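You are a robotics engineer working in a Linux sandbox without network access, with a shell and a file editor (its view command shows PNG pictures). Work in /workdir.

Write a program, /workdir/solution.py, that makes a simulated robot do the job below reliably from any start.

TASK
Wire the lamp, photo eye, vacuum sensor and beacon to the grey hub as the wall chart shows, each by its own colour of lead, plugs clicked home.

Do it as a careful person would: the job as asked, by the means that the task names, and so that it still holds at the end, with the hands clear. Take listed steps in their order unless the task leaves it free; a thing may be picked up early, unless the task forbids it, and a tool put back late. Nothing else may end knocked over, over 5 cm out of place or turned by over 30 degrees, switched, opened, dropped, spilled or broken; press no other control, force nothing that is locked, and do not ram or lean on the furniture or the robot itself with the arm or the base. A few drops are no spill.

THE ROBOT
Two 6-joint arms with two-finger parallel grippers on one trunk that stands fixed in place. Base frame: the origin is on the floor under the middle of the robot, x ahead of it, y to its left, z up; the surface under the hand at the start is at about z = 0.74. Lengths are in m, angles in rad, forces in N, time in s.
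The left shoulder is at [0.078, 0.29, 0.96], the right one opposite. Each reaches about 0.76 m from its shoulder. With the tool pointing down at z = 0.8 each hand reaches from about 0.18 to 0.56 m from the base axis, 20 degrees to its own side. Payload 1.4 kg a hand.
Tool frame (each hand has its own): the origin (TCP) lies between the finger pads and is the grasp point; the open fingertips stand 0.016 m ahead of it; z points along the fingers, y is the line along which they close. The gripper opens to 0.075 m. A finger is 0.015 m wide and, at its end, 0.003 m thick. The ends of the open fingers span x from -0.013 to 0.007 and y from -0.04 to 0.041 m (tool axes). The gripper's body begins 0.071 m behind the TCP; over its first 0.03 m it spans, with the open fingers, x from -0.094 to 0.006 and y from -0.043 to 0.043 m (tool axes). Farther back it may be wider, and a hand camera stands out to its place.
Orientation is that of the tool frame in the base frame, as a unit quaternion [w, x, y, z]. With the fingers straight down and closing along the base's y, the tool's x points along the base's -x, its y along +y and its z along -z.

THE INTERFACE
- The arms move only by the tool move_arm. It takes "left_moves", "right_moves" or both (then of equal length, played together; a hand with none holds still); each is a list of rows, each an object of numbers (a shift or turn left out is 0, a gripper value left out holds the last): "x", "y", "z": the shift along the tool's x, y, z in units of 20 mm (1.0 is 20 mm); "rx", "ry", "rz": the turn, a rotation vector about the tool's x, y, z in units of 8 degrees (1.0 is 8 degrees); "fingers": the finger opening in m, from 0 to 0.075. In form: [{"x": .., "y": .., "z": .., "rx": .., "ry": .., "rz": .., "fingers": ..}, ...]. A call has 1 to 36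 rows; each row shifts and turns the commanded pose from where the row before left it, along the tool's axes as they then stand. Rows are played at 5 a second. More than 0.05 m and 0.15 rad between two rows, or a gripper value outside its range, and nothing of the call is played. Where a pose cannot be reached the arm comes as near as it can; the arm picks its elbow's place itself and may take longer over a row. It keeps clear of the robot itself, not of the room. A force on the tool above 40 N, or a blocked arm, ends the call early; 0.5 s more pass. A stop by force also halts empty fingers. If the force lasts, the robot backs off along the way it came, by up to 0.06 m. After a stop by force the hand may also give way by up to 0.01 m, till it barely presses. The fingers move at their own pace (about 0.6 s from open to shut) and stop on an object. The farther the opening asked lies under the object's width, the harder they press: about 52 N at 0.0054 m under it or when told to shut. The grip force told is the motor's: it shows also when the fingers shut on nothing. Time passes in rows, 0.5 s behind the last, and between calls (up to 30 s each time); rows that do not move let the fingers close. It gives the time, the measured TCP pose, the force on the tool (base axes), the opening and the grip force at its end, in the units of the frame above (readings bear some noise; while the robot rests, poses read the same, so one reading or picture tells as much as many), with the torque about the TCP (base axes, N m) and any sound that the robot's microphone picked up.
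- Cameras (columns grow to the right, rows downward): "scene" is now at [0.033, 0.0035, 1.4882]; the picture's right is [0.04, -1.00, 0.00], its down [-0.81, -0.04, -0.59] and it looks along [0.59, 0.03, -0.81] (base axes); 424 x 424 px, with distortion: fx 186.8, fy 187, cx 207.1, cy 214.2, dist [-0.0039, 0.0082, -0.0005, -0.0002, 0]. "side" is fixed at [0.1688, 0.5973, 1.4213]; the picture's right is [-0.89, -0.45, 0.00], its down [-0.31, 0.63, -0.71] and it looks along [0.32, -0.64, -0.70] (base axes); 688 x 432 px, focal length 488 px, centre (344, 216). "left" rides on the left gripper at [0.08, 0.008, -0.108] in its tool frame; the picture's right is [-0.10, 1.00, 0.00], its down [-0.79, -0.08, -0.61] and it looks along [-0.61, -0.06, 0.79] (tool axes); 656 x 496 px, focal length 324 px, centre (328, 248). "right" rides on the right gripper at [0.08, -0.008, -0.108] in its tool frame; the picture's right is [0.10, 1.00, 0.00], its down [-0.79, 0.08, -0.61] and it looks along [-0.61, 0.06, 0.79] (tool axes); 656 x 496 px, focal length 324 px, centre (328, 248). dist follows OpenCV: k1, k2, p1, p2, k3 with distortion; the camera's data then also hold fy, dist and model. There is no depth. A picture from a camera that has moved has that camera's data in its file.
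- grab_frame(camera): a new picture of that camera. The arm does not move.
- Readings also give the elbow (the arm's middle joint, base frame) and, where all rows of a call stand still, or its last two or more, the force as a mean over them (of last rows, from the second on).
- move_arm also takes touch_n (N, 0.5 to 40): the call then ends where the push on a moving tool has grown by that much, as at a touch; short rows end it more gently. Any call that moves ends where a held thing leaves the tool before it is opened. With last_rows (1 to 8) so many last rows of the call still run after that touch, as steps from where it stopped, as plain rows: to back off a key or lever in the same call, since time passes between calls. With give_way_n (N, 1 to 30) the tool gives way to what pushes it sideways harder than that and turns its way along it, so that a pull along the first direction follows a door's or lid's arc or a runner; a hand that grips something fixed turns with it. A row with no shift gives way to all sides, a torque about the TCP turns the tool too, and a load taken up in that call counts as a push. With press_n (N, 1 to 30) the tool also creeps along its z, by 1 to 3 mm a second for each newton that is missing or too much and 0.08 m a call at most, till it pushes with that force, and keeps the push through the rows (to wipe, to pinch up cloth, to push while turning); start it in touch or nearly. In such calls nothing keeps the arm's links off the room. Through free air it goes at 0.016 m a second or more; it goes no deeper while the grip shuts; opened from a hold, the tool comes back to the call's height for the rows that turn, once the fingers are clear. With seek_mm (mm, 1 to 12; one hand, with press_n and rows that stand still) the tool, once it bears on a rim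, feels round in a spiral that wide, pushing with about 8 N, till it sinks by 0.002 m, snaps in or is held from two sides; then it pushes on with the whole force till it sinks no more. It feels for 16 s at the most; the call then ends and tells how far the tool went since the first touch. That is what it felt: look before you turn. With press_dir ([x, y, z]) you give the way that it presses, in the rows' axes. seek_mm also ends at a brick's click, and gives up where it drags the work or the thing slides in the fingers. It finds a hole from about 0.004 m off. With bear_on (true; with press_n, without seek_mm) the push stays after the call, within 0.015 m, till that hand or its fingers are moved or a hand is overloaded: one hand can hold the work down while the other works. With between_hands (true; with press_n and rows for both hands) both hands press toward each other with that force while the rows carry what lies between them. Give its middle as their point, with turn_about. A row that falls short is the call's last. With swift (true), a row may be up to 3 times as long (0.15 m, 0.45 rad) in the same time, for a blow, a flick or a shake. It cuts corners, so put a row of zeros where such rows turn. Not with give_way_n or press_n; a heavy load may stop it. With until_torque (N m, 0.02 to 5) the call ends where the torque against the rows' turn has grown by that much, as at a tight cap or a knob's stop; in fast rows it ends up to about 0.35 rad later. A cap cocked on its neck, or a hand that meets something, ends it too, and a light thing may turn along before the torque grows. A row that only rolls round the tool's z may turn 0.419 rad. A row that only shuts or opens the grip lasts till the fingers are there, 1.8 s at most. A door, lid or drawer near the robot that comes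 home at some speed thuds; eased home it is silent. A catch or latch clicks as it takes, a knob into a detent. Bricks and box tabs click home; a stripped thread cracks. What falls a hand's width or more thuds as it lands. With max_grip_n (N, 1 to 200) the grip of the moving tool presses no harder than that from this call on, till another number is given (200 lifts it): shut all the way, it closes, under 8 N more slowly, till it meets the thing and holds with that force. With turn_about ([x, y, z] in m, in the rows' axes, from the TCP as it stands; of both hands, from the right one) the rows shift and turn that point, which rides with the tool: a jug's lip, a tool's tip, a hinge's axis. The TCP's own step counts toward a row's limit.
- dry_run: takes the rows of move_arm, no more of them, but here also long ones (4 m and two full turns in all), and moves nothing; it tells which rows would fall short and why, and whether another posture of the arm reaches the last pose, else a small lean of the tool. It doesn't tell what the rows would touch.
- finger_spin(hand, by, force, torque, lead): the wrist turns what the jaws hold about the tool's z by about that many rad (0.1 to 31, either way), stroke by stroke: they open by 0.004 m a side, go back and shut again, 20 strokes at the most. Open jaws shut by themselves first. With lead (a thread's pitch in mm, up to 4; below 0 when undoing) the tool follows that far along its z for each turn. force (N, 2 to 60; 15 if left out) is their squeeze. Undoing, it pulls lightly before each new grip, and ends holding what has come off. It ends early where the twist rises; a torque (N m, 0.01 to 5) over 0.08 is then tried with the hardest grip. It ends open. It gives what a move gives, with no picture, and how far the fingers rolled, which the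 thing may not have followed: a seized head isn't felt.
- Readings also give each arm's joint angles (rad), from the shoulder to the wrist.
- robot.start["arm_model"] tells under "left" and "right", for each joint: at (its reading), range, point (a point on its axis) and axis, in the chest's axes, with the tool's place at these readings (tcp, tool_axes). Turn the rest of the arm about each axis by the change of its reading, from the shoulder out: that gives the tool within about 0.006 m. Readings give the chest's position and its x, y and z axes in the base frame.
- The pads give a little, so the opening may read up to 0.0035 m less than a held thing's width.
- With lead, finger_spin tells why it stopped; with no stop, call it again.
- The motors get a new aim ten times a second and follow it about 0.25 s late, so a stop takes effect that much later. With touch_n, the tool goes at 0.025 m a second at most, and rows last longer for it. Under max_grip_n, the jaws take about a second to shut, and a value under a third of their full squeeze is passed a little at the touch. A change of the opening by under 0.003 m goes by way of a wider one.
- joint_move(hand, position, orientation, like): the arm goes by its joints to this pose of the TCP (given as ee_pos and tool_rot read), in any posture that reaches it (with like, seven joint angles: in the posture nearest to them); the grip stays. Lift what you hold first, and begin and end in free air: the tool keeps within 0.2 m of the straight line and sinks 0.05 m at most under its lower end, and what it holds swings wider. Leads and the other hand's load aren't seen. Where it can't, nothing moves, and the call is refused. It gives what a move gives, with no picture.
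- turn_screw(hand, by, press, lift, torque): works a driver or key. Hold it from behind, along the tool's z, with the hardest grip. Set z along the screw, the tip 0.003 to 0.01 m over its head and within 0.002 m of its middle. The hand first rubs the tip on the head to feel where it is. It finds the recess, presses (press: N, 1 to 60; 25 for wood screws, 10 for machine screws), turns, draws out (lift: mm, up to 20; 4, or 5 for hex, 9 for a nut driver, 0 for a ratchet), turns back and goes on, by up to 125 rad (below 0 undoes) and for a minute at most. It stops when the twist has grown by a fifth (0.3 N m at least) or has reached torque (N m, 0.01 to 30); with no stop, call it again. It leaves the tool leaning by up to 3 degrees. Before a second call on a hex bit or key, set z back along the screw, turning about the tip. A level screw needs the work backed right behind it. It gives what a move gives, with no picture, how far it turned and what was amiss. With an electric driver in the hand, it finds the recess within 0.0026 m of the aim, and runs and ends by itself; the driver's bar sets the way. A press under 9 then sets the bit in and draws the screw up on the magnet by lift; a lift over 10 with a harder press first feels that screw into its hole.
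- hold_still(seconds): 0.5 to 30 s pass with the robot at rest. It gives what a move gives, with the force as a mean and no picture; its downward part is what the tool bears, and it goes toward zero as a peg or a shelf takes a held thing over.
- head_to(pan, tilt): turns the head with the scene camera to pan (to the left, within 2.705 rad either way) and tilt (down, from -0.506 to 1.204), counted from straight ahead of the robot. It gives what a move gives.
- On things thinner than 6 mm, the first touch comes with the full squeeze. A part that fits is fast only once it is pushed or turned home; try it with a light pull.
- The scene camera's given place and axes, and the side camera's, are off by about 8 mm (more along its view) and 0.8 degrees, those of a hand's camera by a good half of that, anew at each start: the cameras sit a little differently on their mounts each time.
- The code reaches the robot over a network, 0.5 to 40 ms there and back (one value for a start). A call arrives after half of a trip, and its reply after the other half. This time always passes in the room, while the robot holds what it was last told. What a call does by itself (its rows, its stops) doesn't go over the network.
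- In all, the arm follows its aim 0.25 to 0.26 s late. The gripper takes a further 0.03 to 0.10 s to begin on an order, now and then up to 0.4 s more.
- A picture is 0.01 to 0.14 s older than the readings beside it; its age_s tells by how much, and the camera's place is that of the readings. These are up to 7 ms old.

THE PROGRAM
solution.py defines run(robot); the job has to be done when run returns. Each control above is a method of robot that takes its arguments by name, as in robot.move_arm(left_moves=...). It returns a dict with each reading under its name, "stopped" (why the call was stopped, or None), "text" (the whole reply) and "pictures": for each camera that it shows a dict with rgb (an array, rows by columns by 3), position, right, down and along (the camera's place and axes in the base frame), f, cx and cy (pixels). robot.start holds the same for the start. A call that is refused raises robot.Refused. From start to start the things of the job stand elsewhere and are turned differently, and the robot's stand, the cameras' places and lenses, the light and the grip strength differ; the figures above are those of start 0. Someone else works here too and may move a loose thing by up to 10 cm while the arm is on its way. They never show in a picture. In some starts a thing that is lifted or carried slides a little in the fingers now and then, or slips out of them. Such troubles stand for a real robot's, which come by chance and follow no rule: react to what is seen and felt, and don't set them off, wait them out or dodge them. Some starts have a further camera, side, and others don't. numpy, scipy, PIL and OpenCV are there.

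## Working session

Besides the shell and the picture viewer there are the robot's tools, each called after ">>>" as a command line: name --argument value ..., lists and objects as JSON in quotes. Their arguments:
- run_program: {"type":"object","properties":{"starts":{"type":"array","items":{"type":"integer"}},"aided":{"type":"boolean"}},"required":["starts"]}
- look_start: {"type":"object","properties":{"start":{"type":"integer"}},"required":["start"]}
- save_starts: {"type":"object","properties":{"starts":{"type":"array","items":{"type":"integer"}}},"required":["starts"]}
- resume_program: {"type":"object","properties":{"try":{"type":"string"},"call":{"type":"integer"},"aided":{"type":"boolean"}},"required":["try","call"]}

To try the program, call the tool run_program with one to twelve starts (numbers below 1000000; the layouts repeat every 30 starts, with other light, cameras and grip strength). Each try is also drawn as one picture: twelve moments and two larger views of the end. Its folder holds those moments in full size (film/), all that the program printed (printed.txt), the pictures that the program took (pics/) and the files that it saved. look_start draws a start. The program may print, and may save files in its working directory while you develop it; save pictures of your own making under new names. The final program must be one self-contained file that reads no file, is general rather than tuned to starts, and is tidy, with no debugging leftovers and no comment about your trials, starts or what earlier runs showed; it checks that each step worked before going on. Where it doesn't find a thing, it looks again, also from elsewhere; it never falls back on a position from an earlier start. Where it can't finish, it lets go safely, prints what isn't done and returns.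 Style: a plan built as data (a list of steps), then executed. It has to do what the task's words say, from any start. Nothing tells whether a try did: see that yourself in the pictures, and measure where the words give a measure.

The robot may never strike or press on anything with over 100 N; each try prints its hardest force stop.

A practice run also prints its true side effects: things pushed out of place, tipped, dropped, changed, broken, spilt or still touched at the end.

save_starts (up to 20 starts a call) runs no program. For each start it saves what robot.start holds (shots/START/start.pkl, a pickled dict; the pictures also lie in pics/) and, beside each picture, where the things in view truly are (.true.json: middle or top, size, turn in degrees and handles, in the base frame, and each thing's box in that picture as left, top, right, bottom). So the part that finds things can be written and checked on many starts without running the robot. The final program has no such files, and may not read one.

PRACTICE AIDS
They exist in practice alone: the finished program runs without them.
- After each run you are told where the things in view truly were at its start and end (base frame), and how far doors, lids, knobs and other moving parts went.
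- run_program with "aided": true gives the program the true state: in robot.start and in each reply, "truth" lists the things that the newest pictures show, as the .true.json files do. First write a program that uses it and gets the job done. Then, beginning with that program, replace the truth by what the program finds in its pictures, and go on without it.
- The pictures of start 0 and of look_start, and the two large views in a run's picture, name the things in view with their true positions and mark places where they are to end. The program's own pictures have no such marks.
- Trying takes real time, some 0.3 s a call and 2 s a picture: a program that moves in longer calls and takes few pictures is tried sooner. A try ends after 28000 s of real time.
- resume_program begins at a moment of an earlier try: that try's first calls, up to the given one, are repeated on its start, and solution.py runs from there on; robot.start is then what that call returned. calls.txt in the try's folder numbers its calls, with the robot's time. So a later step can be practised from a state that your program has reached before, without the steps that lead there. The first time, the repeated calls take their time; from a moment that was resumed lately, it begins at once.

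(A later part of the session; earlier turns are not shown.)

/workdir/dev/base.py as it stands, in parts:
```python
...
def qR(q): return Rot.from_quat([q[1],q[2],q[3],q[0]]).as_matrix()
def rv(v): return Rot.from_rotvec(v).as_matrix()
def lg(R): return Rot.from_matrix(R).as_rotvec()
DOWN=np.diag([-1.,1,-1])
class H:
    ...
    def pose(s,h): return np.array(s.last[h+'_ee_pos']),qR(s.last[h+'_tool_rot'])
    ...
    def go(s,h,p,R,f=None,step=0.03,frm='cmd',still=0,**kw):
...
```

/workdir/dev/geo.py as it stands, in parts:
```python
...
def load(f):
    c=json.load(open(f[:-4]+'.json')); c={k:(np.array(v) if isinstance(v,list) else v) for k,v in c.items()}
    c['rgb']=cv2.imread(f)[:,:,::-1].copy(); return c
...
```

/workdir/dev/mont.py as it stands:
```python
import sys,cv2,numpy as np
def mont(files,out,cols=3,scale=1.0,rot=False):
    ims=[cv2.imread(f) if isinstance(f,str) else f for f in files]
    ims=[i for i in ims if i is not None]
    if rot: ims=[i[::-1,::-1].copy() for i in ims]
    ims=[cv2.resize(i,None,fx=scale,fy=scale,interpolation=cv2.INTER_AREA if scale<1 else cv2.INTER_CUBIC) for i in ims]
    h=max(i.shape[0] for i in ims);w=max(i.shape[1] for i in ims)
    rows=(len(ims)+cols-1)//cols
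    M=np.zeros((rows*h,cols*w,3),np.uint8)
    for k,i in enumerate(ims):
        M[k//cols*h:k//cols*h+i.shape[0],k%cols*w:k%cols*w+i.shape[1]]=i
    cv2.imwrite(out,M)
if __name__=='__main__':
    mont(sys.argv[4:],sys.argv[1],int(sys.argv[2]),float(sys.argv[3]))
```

View /workdir/pics/m1.png

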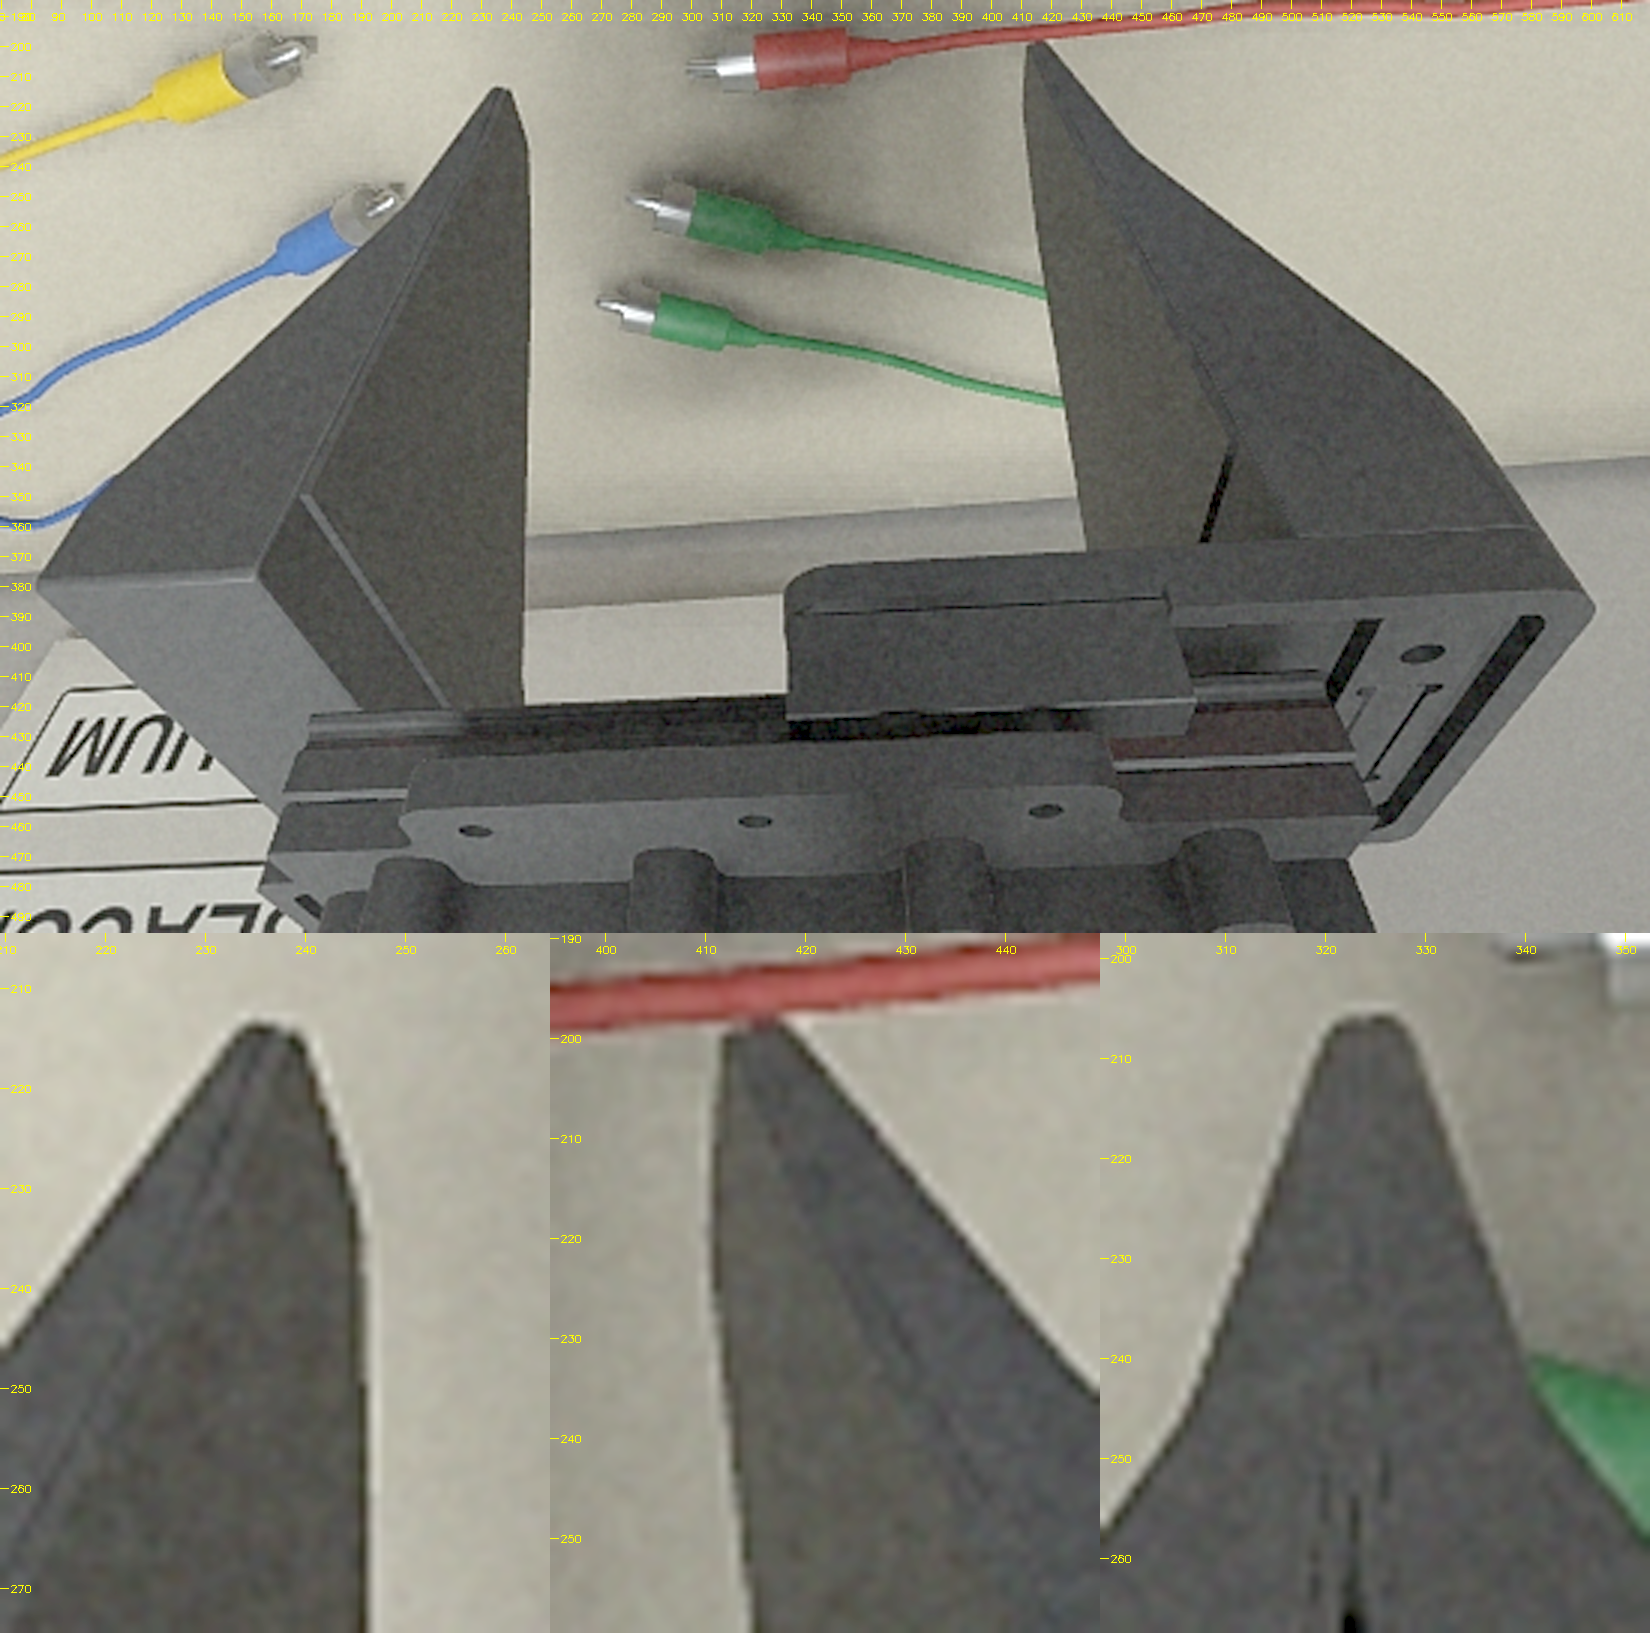

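```bash
cd /workdir; cat > dev/kin.py <<'E'
import numpy as np
LO=np.array([-2.583,-1.536,0.035,-1.536,0.035,-2.059]);HI=np.array([3.019,2.059,3.054,1.536,3.107,2.059])
def ik(hand,p,R):
    s=1 if hand=='right' else -1
    W=p+R@[-0.0443,0,-0.1664]-[0.06,-0.3*s,0.96]
    az=np.arctan2(W[1],W[0]); e=np.array([np.cos(az),np.sin(az),0]); n=np.array([-e[1],e[0],0])
    z=R[:,2]; pw=np.arctan2(-z[2],z@e); sw=np.arcsin(np.clip(z@n,-1,1))
    r=W@e-0.02-0.0739*np.cos(pw); h=W[2]+0.0739*np.sin(pw)
    d=np.hypot(r,h); a,b=0.264,0.2523
    if d>a+b: return None
    el=np.arctan2(h,r); A=np.arccos(np.clip((a*a+d*d-b*b)/(2*a*d),-1,1)); B=np.arccos(np.clip((b*b+d*d-a*a)/(2*b*d),-1,1))
    q2=np.pi/2-el-A; q3=q2+1.5176-(B-el); q4=pw-q2+q3-1.758
    x0=-e*np.sin(pw)-np.array([0,0,1])*np.cos(pw)
    roll=np.arctan2(np.cross(x0,R[:,0])@z,x0@R[:,0])
    return np.array([s*az,q2,q3,q4,np.pi/2-s*sw,s*roll])
def margin(hand,p,R):
    q=ik(hand,p,R)
    return -9 if q is None else min((q-LO).min(),(HI-q).min())
E
cat > dev/f1.py <<'E'
import sys;sys.path.insert(0,'dev')
from geo import *
from base import *
from kin import *
s=pickle.load(open('shots/0/start.pkl','rb'))
for h in('left','right'): print(ik(h,np.array(s[h+'_ee_pos']),qR(s[h+'_tool_rot'])),s[h+'_joint angles'])
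print(ik('right',np.array([0.3985,-0.054,0.8716]),rv([0,0,np.pi/2])@rv([0,-0.8,0])@DOWN),[0.438, 0.387, 0.0, 1.906, 0.433, 0.876, -0.962])
def plugs(i):
    T={}
    for f in glob.glob(f'shots/{i}/pics/*.true.json'):
        for t in json.load(open(f))['things']: T[(t['name'],tuple(t['centre']))]=t
    out=[]
    for k,t in sorted(T.items()):
        if 'lead' in k[0]: cs=np.array(t['corners'])
        else:
            c=np.array(t['centre']); q=cs[np.argmin(np.linalg.norm(cs-c,axis=1))]; u=(c-q)/np.linalg.norm(c-q); out.append((k[0][0],c,u))
    return out
Z=np.array([0,0,1.])
def pickR(u,a):
    a=np.radians(a); z=u*np.cos(a)-Z*abs(np.sin(a)); x=(u-z*np.cos(a))/np.sin(a); return np.stack([x,np.cross(z,x),z],1)
def insR(phi,a):
    b=np.array([np.cos(phi),np.sin(phi),0]);a=np.radians(a); z=-Z*np.cos(a)-b*abs(np.sin(a)); x=(-Z-z*np.cos(a))/np.sin(a); return np.stack([x,np.cross(z,x),z],1)
if __name__=='__main__':
  P=[p for i in range(30) for p in plugs(i)]
  for a in (55,90,120,-50,-60,-90,-120):
    M=np.array([[margin(h,c,pickR(u,a)) for h in (('left','right') if n in 'rg' else ('right','left'))] for n,c,u in P])
    print(a,'own',(M[:,0]>0.05).mean(),'other',(M[:,1]>0.05).mean(),'any',(M.max(1)>0.05).mean())
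  for a in (55,-50):
    print('a',a,'left arm; body direction -180..180 step 10')
    for x in (0.2,0.27,0.35,0.45):
        for y in (0.35,0.2,0.05,-0.1):
            print(x,y,'\t',''.join('#' if margin('left',np.array([x,y,0.81]),insR(np.radians(f),a))>0.05 else ('|' if f%90==0 else '.') for f in range(-180,181,10)))
E
python3 dev/f1.py
```

```text
[0.4977 0.1958 1.6642 1.2761 1.5781 0.4957] [0.497, 0.197, 0.0, 1.665, 1.278, 1.578, 0.496]
[0.4902 0.1831 1.6499 1.2732 1.5629 0.4863] [0.49, 0.182, 0.0, 1.679, 1.274, 1.562, 0.487]
[ 0.4355  0.3902  1.4253  0.4381  0.8627 -0.982 ] [0.438, 0.387, 0.0, 1.906, 0.433, 0.876, -0.962]
55 own 0.5375 other 0.0375 any 0.575
90 own 0.44166666666666665 other 0.30416666666666664 any 0.65
120 own 0.15416666666666667 other 0.7208333333333333 any 0.7791666666666667
-50 own 0.8791666666666667 other 0.004166666666666667 any 0.8791666666666667
-60 own 0.8958333333333334 other 0.020833333333333332 any 0.8958333333333334
-90 own 0.75 other 0.12083333333333333 any 0.8083333333333333
-120 own 0.4583333333333333 other 0.2125 any 0.6416666666666667
a 55 left arm; body direction -180..180 step 10
0.2 0.35 	 #...####.|........|........|.....####
0.2 0.2 	 ####.....|........|.......#####....##
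0.2 0.05 	 ###......|........|...###############
0.2 -0.1 	 ##.......|........|.#################
0.27 0.35 	 #..######|........|........|..#######
0.27 0.2 	 ######...|........|.......###########
0.27 0.05 	 ####.....|........|....##############
0.27 -0.1 	 ###......|........|..################
0.35 0.35 	 ##########........|........|.########
0.35 0.2 	 #######..|........|.......###########
0.35 0.05 	 #####....|........|.....#############
0.35 -0.1 	 ####.....|........|...###############
0.45 0.35 	 ##########........|........|#########
0.45 0.2 	 ########.|........|.......###########
0.45 0.05 	 ######...|........|.....#############
0.45 -0.1 	 ###......|........|.....#############
a -50 left arm; body direction -180..180 step 10
0.2 0.35 	 #.#.#################################
0.2 0.2 	 ###############################....##
0.2 0.05 	 #######..|.......#########.|.......##
0.2 -0.1 	 ###......|........|.####...|.......##
0.27 0.35 	 |....##############################.|
0.27 0.2 	 |#############....#############.....|
0.27 0.05 	 #######..|........|.#######|........#
0.27 -0.1 	 ####.....|........|..####..|........#
0.35 0.35 	 |.....########....|......########...|
0.35 0.2 	 |..########.......|...########......|
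0.35 0.05 	 |######..|........|...#####|........|
0.35 -0.1 	 |###.....|........|...####.|........|
0.45 0.35 	 |.....######......|........#####....|
0.45 0.2 	 |...#####|........|......#####......|
0.45 0.05 	 |..###...|........|.....####........|
0.45 -0.1 	 |.#......|........|......#.|........|
```

```bash
cd /workdir; cat > dev/kin.py <<'E'
import numpy as np
LO=np.array([-2.583,-1.536,0.30,-1.536,0.035,-2.059]);HI=np.array([3.019,2.059,3.054,1.536,3.107,2.059])
SIDE={'left':-1,'right':1}
UP=np.array([0,0,1.])
WRIST=np.array([-0.0443,0,-0.1664])
def ik(hand,p,R):
    s=SIDE[hand]
    W=p+R@WRIST-[0.06,-0.3*s,0.96]
    az=np.arctan2(W[...,1],W[...,0]); e=np.stack([np.cos(az),np.sin(az),0*az],-1); n=np.cross(UP,e)
    dot=lambda a,b:(a*b).sum(-1)
    z=R[...,2]; pw=np.arctan2(-z[...,2],dot(z,e)); sw=np.arcsin(np.clip(dot(z,n),-1,1))
    r=dot(W,e)-0.02-0.0739*np.cos(pw); h=W[...,2]+0.0739*np.sin(pw)
    d=np.hypot(r,h); a,b=0.264,0.2523
    el=np.arctan2(h,r); A=np.arccos(np.clip((a*a+d*d-b*b)/(2*a*d),-1,1)); B=np.arccos(np.clip((b*b+d*d-a*a)/(2*b*d),-1,1))
    q2=np.pi/2-el-A; q3=B-el-q2+1.811; q4=pw-(B-el)-0.2404
    x0=-e*np.sin(pw)[...,None]-UP*np.cos(pw)[...,None]
    roll=np.arctan2(dot(np.cross(x0,R[...,0]),z),dot(x0,R[...,0]))
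    return np.stack([s*az,q2,q3,q4,np.pi/2-s*sw,s*roll],-1)
def fk(hand,q):
    s=SIDE[hand]; q=np.asarray(q)[...,None]
    az=s*q[...,0,0]; e=np.stack([np.cos(az),np.sin(az),0*az],-1); n=np.cross(UP,e)
    ray=lambda t:e*np.cos(t)-UP*np.sin(t)
    tf=q[...,1,:]+q[...,2,:]-1.811; pw=tf+q[...,3,:]+0.2404; sw=s*(np.pi/2-q[...,4,:]); ro=s*q[...,5,:]
    S=np.array([0.06,-0.3*s,0.96])+0.02*e; E=S+0.264*ray(q[...,1,:]-np.pi/2); F=E+0.2523*ray(tf); W=F+0.0739*ray(pw)
    z=ray(pw)*np.cos(sw)+n*np.sin(sw); x0=ray(pw+np.pi/2); x=x0*np.cos(ro)+np.cross(z,x0)*np.sin(ro)
    R=np.stack([x,np.cross(z,x),z],-1)
    return W-R@WRIST,R,(S,E,F,W,W-0.045*x0)
def margin(hand,p,R):
    q=ik(hand,p,R); return np.minimum(q-LO,HI-q).min(-1)
E
cat dev/base.py dev/kin.py > dev/lib.py; cat >> dev/lib.py <<'E'
BALLS=np.array([[0,.03,.005,.015],[0,-.03,.005,.015],[-.03,.04,-.04,.035],[-.03,-.04,-.04,.035],[-.07,.03,-.07,.035],[-.07,-.03,-.07,.035],[-.044,0,-.12,.05],[.088,0,-.118,.025],[.03,0,-.12,.02]])
def clear(hand,q,wall):
    p,R,J=fk(hand,q); P=p[...,None,:]+np.einsum('...ij,kj->...ki',R,BALLS[:,:3]); P=np.concatenate([P,np.stack(J[2:],-2)],-2); r=np.r_[BALLS[:,3],.05,.05,.045]
    d=np.minimum(P[...,2]-0.84,wall-P[...,0]); d=np.minimum(d,np.maximum(P[...,0]-0.18,P[...,2]-0.91)); d=np.minimum(d,0.42-abs(P[...,1]))
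    d=np.minimum(d,0.2-SIDE[hand]*P[...,1])
    return (d-r).min(-1)
def jgo(s,h,q,f=None,still=0,quiet=False):
    q0=ik(h,*s.cmd[h]); n=1
    while True:
        p,R,_=fk(h,np.linspace(q0,q,n+1))
        if np.linalg.norm(np.diff(p,axis=0),axis=1).max()<0.04 and max(np.linalg.norm(lg(R[i].T@R[i+1])) for i in range(n))<0.14: break
        n+=1
    rows=[s.rows(p[i],R[i],p[i+1],R[i+1],n=1)[0] for i in range(n)]+[{'x':0.0} for _ in range(still)]
    if f is not None: rows[0]['fingers']=f
    for i in range(0,len(rows),36): s.last=s.r.move_arm(**{h+'_moves':rows[i:i+36]})
    s.cmd[h]=(p[-1],R[-1]); pm,Rm=s.pose(h)
    if not quiet: print('jgo',h,n,pm,'err',((pm-p[-1])*1000).round(1),np.degrees(lg(Rm@R[-1].T)).round(2),s.last['stopped'])
H.jgo=jgo
E
cat dev/lib.py > solution.py; cat >> solution.py <<'E'
def run(robot):
    h=H(robot); rng=np.random.default_rng(1); D=[]
    T=robot.start['truth']; pl=np.array([t['centre'] for t in T if 'plug' in t['name']]); x0=pl[:,0].min()-0.06; y0=pl[:,1].mean()
    def shot(c,tag):
        r=robot.grab_frame(camera=c); D.append(dict(tag=tag,hand=c,pic=r['pictures'][c],truth=r['truth'],read={k:v for k,v in h.last.items() if k not in('pictures','truth')},cmd=h.cmd[c]))
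    park={k:ik(k,np.array([0.27,-0.36*SIDE[k],0.97]),DOWN) for k in SIDE}
    for k in SIDE: h.jgo(k,park[k])
    for k in SIDE:
        h.jgo(k,ik(k,np.array([x0+0.09,y0-0.3*SIDE[k],0.88]),DOWN))
        for f in (0.075,0.05,0.025,0.0,0.075):
            h.go(k,*h.cmd[k],f=f,still=2); shot(k,'f')
        h.jgo(k,ik(k,np.array([0.3,-0.2*SIDE[k],0.95]),DOWN))
        n=0
        for it in range(20000):
            aim=np.array([x0+0.04,y0+rng.uniform(-.08,.08),0.76]); R=rv([*rng.uniform(-.8,.8,2),0])@rv([0,0,rng.uniform(-2.5,2.5)])@rv([0,0.3,0])@DOWN
            cam=aim-R@np.array([-0.3,0,0.954])*rng.uniform(0.2,0.32); p=cam-R@[0.08,0,-0.108]
            if margin(k,p,R)<0.1: continue
            q=ik(k,p,R)
            if clear(k,np.linspace(ik(k,*h.cmd[k]),q,20),x0+0.26).min()<0: continue
            h.jgo(k,q,still=3); shot(k,'v'); n+=1
            if n==24: break
        h.jgo(k,ik(k,np.array([0.3,-0.2*SIDE[k],0.98]),DOWN)); h.jgo(k,park[k])
    pickle.dump(D,open('calib.pkl','wb'))
E
python3 - <<'E'
import sys;sys.path.insert(0,'/workdir/dev')
from lib import *
for q,h in (([0.438, 0.387, 1.906, 0.433, 0.876, -0.962],'right'),([0.66, 0.754, 1.422, 0.949, 1.573, 0.658],'left')):
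    p,R,_=fk(h,q);print(p,ik(h,p,R))
E
```

```text
[ 0.3987 -0.0546  0.8714] [ 0.438  0.387  1.906  0.433  0.876 -0.962]
[0.3638 0.0304 0.8215] [0.66  0.754 1.422 0.949 1.573 0.658]
```

>>> run_program --starts '[0,1,13]' --aided true

```text
start 0: the program ran to its end; ended at 198 s after 126 calls; force stops 0; side effects: none; picture: runs/004_start0/film.png
truly, at the start (base frame, m): yellow lead middle [0.437, -0.152, 0.742]; yellow plug middle [0.427, -0.017, 0.747], turned -3.0 degrees; yellow plug middle [0.386, -0.027, 0.747], turned -89.0 degrees; red lead middle [0.425, 0.261, 0.742]; red plug middle [0.44, 0.127, 0.747], turned 157.0 degrees; red plug middle [0.399, 0.129, 0.747], turned 15.0 degrees; green lead middle [0.567, 0.21, 0.742]; green plug middle [0.526, 0.081, 0.747], turned 146.0 degrees; green plug middle [0.488, 0.1, 0.747], turned -4.0 degrees; blue lead middle [0.552, -0.124, 0.742]; blue plug middle [0.518, 0.007, 0.747], turned 11.0 degrees; blue plug middle [0.479, -0.01, 0.747], turned -145.0 degrees
truly, at the end (base frame, m): yellow lead middle [0.437, -0.152, 0.742]; yellow plug middle [0.427, -0.017, 0.747], turned -3.0 degrees; yellow plug middle [0.386, -0.027, 0.747], turned -89.0 degrees; red lead middle [0.425, 0.261, 0.742]; red plug middle [0.44, 0.127, 0.747], turned 157.0 degrees; red plug middle [0.399, 0.129, 0.747], turned 15.0 degrees; green lead middle [0.567, 0.21, 0.742]; green plug middle [0.526, 0.081, 0.747], turned 146.0 degrees; green plug middle [0.488, 0.1, 0.747], turned -4.0 degrees; blue lead middle [0.552, -0.124, 0.742]; blue plug middle [0.518, 0.007, 0.747], turned 11.0 degrees; blue plug middle [0.479, -0.01, 0.747], turned -145.0 degrees
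.7] w 0.0 q [0.119, 0.548, 0.0, 1.515, 1.079, 1.566, 0.119] None []
go right 3 t 105.9 real 1.0 p [ 0.4153 -0.2514  0.882 ] err [-0.7  -0.15  2.  ] [ 0.23  0.   -0.  ] F [-2.1, -1.1, 0.8] w 0.0746 q [0.119, 0.548, 0.0, 1.515, 1.079, 1.567, 0.119] None []
jgo right 4 [ 0.3053 -0.1993  0.948 ] err [ 5.3  0.7 -2. ] [ 0.34 -0.23  0.11] None
jgo right 19 [0.4098 0.0207 0.8691] err [ 2.6 -2.4  3.3] [ 0.   -0.62 -0.56] None
jgo right 5 [ 0.3446 -0.0058  0.931 ] err [ 0.3 -0.7 -4.1] [-0.21  0.84  0.04] None
jgo right 23 [0.3509 0.0029 0.8984] err [0.7 0.8 5.2] [ 0.29 -0.54  0.41] None
jgo right 24 [0.3579 0.0906 0.9171] err [ 2.2 -1.1  2.2] [ 0.75 -0.01 -0.54] None
jgo right 19 [0.3572 0.069  0.8669] err [-1.  -0.3 -5.8] [-0.78  0.43  0.31] None
jgo right 3 [0.3151 0.0041 0.8902] err [ 1.5 -0.9 -3.9] [-0.23  0.66  0.21] None
jgo right 5 [ 0.3263 -0.0498  0.8738] err [ 0.8 -0.1 -3.5] [-0.66  0.63 -0.47] None
jgo right 12 [ 0.2825 -0.1021  0.8962] err [-0.4  0.8 -1.2] [-0.21  0.35  0.7 ] None
jgo right 11 [ 0.3036 -0.0733  0.892 ] err [-1.1 -1.   0.6] [ 0.92  0.13 -0.43] None
jgo right 18 [0.3338 0.0233 0.8694] err [-0.7 -0.8  1.3] [ 0.79  0.14 -0.44] None
jgo right 8 [0.2966 0.035  0.882 ] err [ 1.2 -0.9 -4.9] [-0.67  0.64  0.1 ] None
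jgo right 9 [ 0.2992 -0.0395  0.8953] err [ 0.7  1.  -1.8] [-0.57 -0.26  0.35] None
jgo right 4 [ 0.3544 -0.0071  0.8776] err [-0.8 -1.3  2.2] [-0.14 -0.67  0.37] None
jgo right 6 [ 0.3506 -0.0599  0.9041] err [ 1.2 -0.2 -4.1] [-0.53  0.03  0.29] None
jgo right 3 [0.3025 0.0147 0.9141] err [-1.4 -3.2 -8.2] [-0.49  1.17  0.37] None
jgo right 13 [ 0.3317 -0.0723  0.9203] err [ 3.1  2.2 -1.7] [ 0.07 -0.23 -0.54] None
jgo right 19 [ 0.3249 -0.063   0.915 ] err [ 1.1 -0.3 -2.8] [-0.73  0.09  0.43] None
jgo right 7 [0.3469 0.0059 0.8915] err [ 0.8 -1.9  2.2] [ 0.77  0.02 -0.62] None
jgo right 13 [ 0.3007 -0.0725  0.889 ] err [ 0.8  0.1 -1.6] [ 0.07  0.68 -0.39] None
jgo right 6 [ 0.3852 -0.0069  0.9233] err [-0.4 -1.   2.6] [-0.11 -0.27 -0.32] None
jgo right 14 [ 0.3174 -0.0746  0.8923] err [ 1.3 -0.3 -3.5] [-0.5   0.01  0.15] None
jgo right 19 [0.3596 0.073  0.8983] err [ 1.8 -1.   3.1] [ 0.91  0.09 -0.44] None
jgo right 27 [ 0.3274 -0.0896  0.9132] err [ 1.5 -0.  -2.9] [-0.58 -0.03  0.59] None
jgo right 5 [0.3117 0.0223 0.9065] err [ 0.9 -0.9  1.4] [ 0.73  0.21 -0.36] None
jgo right 8 [ 0.2999 -0.2003  0.9739] err [-0.1 -0.3 -6.1] [-0.46  1.03 -0.34] None
jgo right 5 [ 0.2721 -0.3626  0.9695] err [ 2.1 -2.6 -0.5] [-0.34  0.69 -0.34] None

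start 1: the program ran to its end; ended at 184 s after 126 calls; force stops 0; side effects: none; picture: runs/004_start1/film.png
truly, at the start (base frame, m): yellow lead middle [0.299, -0.244, 0.742]; yellow plug middle [0.337, -0.114, 0.747], turned -24.0 degrees; yellow plug middle [0.295, -0.109, 0.747], turned -109.0 degrees; red lead middle [0.343, 0.211, 0.742]; red plug middle [0.333, 0.076, 0.747], turned 134.0 degrees; red plug middle [0.292, 0.086, 0.747], turned 16.0 degrees; green lead middle [0.42, 0.247, 0.742]; green plug middle [0.43, 0.113, 0.747], turned 168.0 degrees; green plug middle [0.389, 0.116, 0.747], turned 17.0 degrees; blue lead middle [0.452, -0.166, 0.742]; blue plug middle [0.427, -0.033, 0.747], turned 7.0 degrees; blue plug middle [0.387, -0.047, 0.747], turned -149.0 degrees
truly, at the end (base frame, m): yellow lead middle [0.299, -0.244, 0.742]; yellow plug middle [0.337, -0.114, 0.747], turned -24.0 degrees; yellow plug middle [0.295, -0.109, 0.747], turned -109.0 degrees; red lead middle [0.343, 0.211, 0.742]; red plug middle [0.333, 0.076, 0.747], turned 134.0 degrees; red plug middle [0.292, 0.086, 0.747], turned 16.0 degrees; green lead middle [0.42, 0.247, 0.742]; green plug middle [0.43, 0.113, 0.747], turned 168.0 degrees; green plug middle [0.389, 0.116, 0.747], turned 17.0 degrees; blue lead middle [0.452, -0.166, 0.742]; blue plug middle [0.427, -0.033, 0.747], turned 7.0 degrees; blue plug middle [0.387, -0.047, 0.747], turned -149.0 degrees
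0.0 q [0.031, 0.204, 0.0, 1.995, 0.937, 1.567, 0.03] None []
go right 3 t 102.2 real 1.3 p [ 0.324  -0.2899  0.8825] err [ 2.  -0.9  2.5] [ 0.23 -0.34  0.11] F [-1.0, 0.2, -0.1] w 0.075 q [0.031, 0.204, 0.0, 1.995, 0.937, 1.567, 0.03] None []
jgo right 3 [ 0.298  -0.2012  0.9449] err [-2.  -1.2 -5.1] [0.11 1.03 0.11] None
jgo right 10 [ 0.2375 -0.1141  0.922 ] err [ 2.9 -1.9 -0. ] [-0.34  0.1  -1.02] None
jgo right 7 [0.2851 0.0027 0.9318] err [ 0.7 -1.2  1.8] [ 0.64 -0.23 -0.58] None
jgo right 20 [ 0.252  -0.0302  0.8879] err [-0.1 -0.3 -1.4] [-0.17  0.36  0.62] None
jgo right 16 [ 0.2917 -0.0443  0.9202] err [ 0.1 -0.7 -0.5] [-0.09 -0.28 -0.24] None
jgo right 14 [ 0.2233 -0.1129  0.8947] err [ 1.2 -0.8 -1.1] [-0.67 -0.23  0.17] None
jgo right 15 [ 0.2989 -0.0376  0.9197] err [ 0.5 -0.6  1. ] [ 0.5  -0.06 -0.82] None
jgo right 14 [0.2138 0.0857 0.8835] err [ 0.3 -0.3 -4.8] [-0.72  0.5  -0.02] None
jgo right 7 [ 0.231  -0.0352  0.9091] err [ 2.6  1.8 -2.6] [-0.76  0.38 -0.57] None
jgo right 15 [ 0.2611 -0.0339  0.8936] err [-0.9 -0.8 -0.5] [ 0.61  0.   -0.85] None
jgo right 8 [ 0.2348 -0.0736  0.9139] err [ 0.7  0.  -0.4] [-0.77  0.02  0.56] None
jgo right 10 [ 0.2675 -0.1086  0.9001] err [-1.3 -1.2 -0.1] [-0.35 -1.1   0.51] None
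jgo right 12 [0.2918 0.037  0.8769] err [ 0.6 -0.   1. ] [ 0.54 -0.02 -0.67] None
jgo right 8 [ 0.269  -0.0421  0.9329] err [ 1.7  3.3 -2.9] [ 0.02  0.2  -0.92] None
jgo right 18 [ 0.2916 -0.0249  0.8764] err [-0.4  0.5  3.2] [-0.1  -0.9   0.49] None
jgo right 4 [ 0.2422 -0.0206  0.8961] err [-1.2  0.3 -0.5] [-0.55  0.83 -0.11] None
jgo right 7 [ 0.3119 -0.09    0.934 ] err [ 0.   0.4 -0.5] [-0.27 -0.68 -0.12] None
jgo right 6 [ 0.23   -0.0888  0.9174] err [ 0.6 -0.7 -0. ] [-0.08  0.72 -0.81] None
jgo right 3 [ 0.2276 -0.1184  0.9313] err [0.8 4.  0.6] [ 0.52  0.18 -0.28] None
jgo right 10 [ 0.343  -0.0906  0.8865] err [-2.6  0.2  0.9] [-0.32 -0.73 -0.14] None
jgo right 9 [0.2608 0.0169 0.9337] err [-0.1  2.   0.5] [0.54 0.04 0.17] None
jgo right 9 [ 0.2492 -0.1046  0.9359] err [ 2.1  1.2 -0.8] [-0.73 -0.31  0.53] None
jgo right 4 [ 0.2202 -0.0578  0.8821] err [ 1.4  0.6 -0.1] [-0.24  0.15  0.06] None
jgo right 10 [ 0.3241 -0.0332  0.9227] err [-0.3 -0.2  0.6] [ 0.1  -0.59  0.69] None
jgo right 12 [ 0.2859 -0.0749  0.9292] err [ 2.1 -0.6 -2.2] [-0.84  0.58 -0.83] None
jgo right 7 [ 0.2974 -0.1982  0.9761] err [-2.6  1.8 -3.9] [-0.    0.8   0.46] None
jgo right 5 [ 0.2702 -0.3579  0.9701] err [0.2 2.1 0.1] [-0.11  0.34 -0.23] None

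start 13: the program ran to its end; ended at 207 s after 126 calls; force stops 0; side effects: none; picture: runs/004_start13/film.png
truly, at the start (base frame, m): yellow lead middle [0.442, -0.29, 0.742]; yellow plug middle [0.44, -0.155, 0.747], turned -7.0 degrees; yellow plug middle [0.399, -0.162, 0.747], turned -93.0 degrees; red lead middle [0.395, 0.098, 0.742]; red plug middle [0.418, -0.035, 0.747], turned 160.0 degrees; red plug middle [0.376, -0.036, 0.747], turned 18.0 degrees; green lead middle [0.471, 0.2, 0.742]; green plug middle [0.526, 0.077, 0.747], turned -173.0 degrees; green plug middle [0.485, 0.066, 0.747], turned 37.0 degrees; blue lead middle [0.541, -0.228, 0.742]; blue plug middle [0.526, -0.094, 0.747], turned 3.0 degrees; blue plug middle [0.485, -0.105, 0.747], turned -154.0 degrees
truly, at the end (base frame, m): yellow lead middle [0.442, -0.29, 0.742]; yellow plug middle [0.44, -0.155, 0.747], turned -7.0 degrees; yellow plug middle [0.399, -0.162, 0.747], turned -93.0 degrees; red lead middle [0.395, 0.098, 0.742]; red plug middle [0.418, -0.035, 0.747], turned 160.0 degrees; red plug middle [0.376, -0.036, 0.747], turned 18.0 degrees; green lead middle [0.471, 0.2, 0.742]; green plug middle [0.526, 0.077, 0.747], turned -173.0 degrees; green plug middle [0.485, 0.066, 0.747], turned 37.0 degrees; blue lead middle [0.541, -0.228, 0.742]; blue plug middle [0.526, -0.094, 0.747], turned 3.0 degrees; blue plug middle [0.485, -0.105, 0.747], turned -154.0 degrees
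506, 0.0, 1.58, 1.056, 1.571, -0.148] None []
go right 3 t 99.7 real 1.1 p [ 0.4027 -0.3575  0.8822] err [-3.3 -2.   2.2] [-0.   -0.11  0.11] F [-0.9, -0.4, 0.0] w 0.0747 q [-0.148, 0.506, 0.0, 1.58, 1.056, 1.571, -0.148] None []
jgo right 6 [ 0.304  -0.1983  0.949 ] err [ 4.   1.7 -1. ] [ 0.57 -0.23  0.23] None
jgo right 5 [ 0.3385 -0.0984  0.8946] err [ 2.4 -2.   5.3] [-0.44 -0.69  0.06] None
jgo right 13 [ 0.2898 -0.1755  0.8916] err [-0.1  1.3  1. ] [ 0.1   0.55 -0.24] None
jgo right 5 [ 0.3728 -0.1105  0.9229] err [-2.8 -0.4  2.2] [-0.33 -0.42 -0.  ] None
jgo right 14 [ 0.3066 -0.1789  0.8954] err [ 0.5 -0.3 -0.4] [-0.53  0.29  0.39] None
jgo right 19 [ 0.346  -0.0317  0.8956] err [-1.8 -1.5  0.4] [ 0.66  0.09 -0.34] None
jgo right 27 [ 0.3157 -0.1944  0.915 ] err [-0.2 -0.6 -1.1] [-0.51  0.28  0.42] None
jgo right 23 [ 0.382  -0.1051  0.921 ] err [-0.4 -1.6  2.3] [ 0.5  -0.39 -0.9 ] None
jgo right 14 [0.298  0.0195 0.8867] err [ 0.5 -0.  -1.6] [-0.43  0.97  0.28] None
jgo right 8 [ 0.3007 -0.0812  0.9045] err [-0.1 -0.1 -0.6] [-0.78  0.25  0.45] None
jgo right 19 [0.3015 0.0137 0.8899] err [-0.7 -0.8  1.3] [ 0.68  0.29 -0.72] None
jgo right 16 [ 0.3118 -0.1028  0.9117] err [-0.6  0.7  0. ] [-0.44  0.24  0.37] None
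jgo right 10 [ 0.3329 -0.0356  0.9203] err [-1.3 -0.6  1.1] [ 0.7  -0.05  0.13] None
jgo right 20 [ 0.3452 -0.0989  0.8924] err [-0.8  0.7 -1.7] [-0.71  0.43 -0.45] None
jgo right 20 [ 0.3004 -0.0427  0.8851] err [ 0.3 -0.1 -1.1] [-0.25  0.49  0.33] None
jgo right 14 [ 0.3167 -0.1397  0.9132] err [-1.4  0.4 -1.1] [-0.2  -0.25 -0.06] None
jgo right 13 [ 0.3061 -0.0222  0.8758] err [-0.1  0.2  1.7] [ 0.97 -0.02 -0.42] None
jgo right 21 [0.3396 0.0076 0.9034] err [-1.3 -1.1 -3.9] [-0.81  0.47  0.69] None
jgo right 7 [ 0.2911 -0.1712  0.8818] err [2.7 0.7 0.4] [-0.56  0.64 -0.14] None
jgo right 19 [ 0.3421 -0.0712  0.8891] err [-1.5 -0.9  0.9] [ 0.44  0.2  -0.62] None
jgo right 17 [ 0.3534 -0.1757  0.8978] err [ 0.6 -1.8 -2.4] [-0.58  0.35  0.42] None
jgo right 6 [ 0.2877 -0.1065  0.9156] err [ 0.3 -0.6 -0.1] [0.14 0.61 0.21] None
jgo right 14 [ 0.3734 -0.03    0.8791] err [-1.8 -0.5  3.2] [-0.27 -0.43 -0.04] None
jgo right 17 [ 0.361  -0.0974  0.8645] err [-1.6  1.5 -2.2] [-0.08  0.79  0.59] None
jgo right 24 [ 0.3519 -0.1158  0.931 ] err [ 0.6 -3.9 -4.8] [-0.8   0.43 -0.54] None
jgo right 15 [ 0.3033 -0.1999  0.98  ] err [3.3 0.1 0. ] [-0.46 -0.34  0.69] None
jgo right 5 [ 0.2697 -0.3609  0.9728] err [-0.3 -0.9  2.8] [-0.57  0.34 -0.  ] None
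```

```bash
cd /workdir; ls runs/004_start0; df -h . | tail -1; python3 - <<'E'
import sys;sys.path.insert(0,'dev')
from geo import *
from mont import mont
D=pickle.load(open('runs/004_start1/calib.pkl','rb'))
mont([d['pic']['rgb'][:,:,::-1] for d in D[0:30]],'pics/m1.png',6,0.5)
E
```

```text
calib.pkl
calls.txt
film
film.png
pics
printed.txt
solution.py
/dev/vda        252G  1.8G   80G   3% /
```

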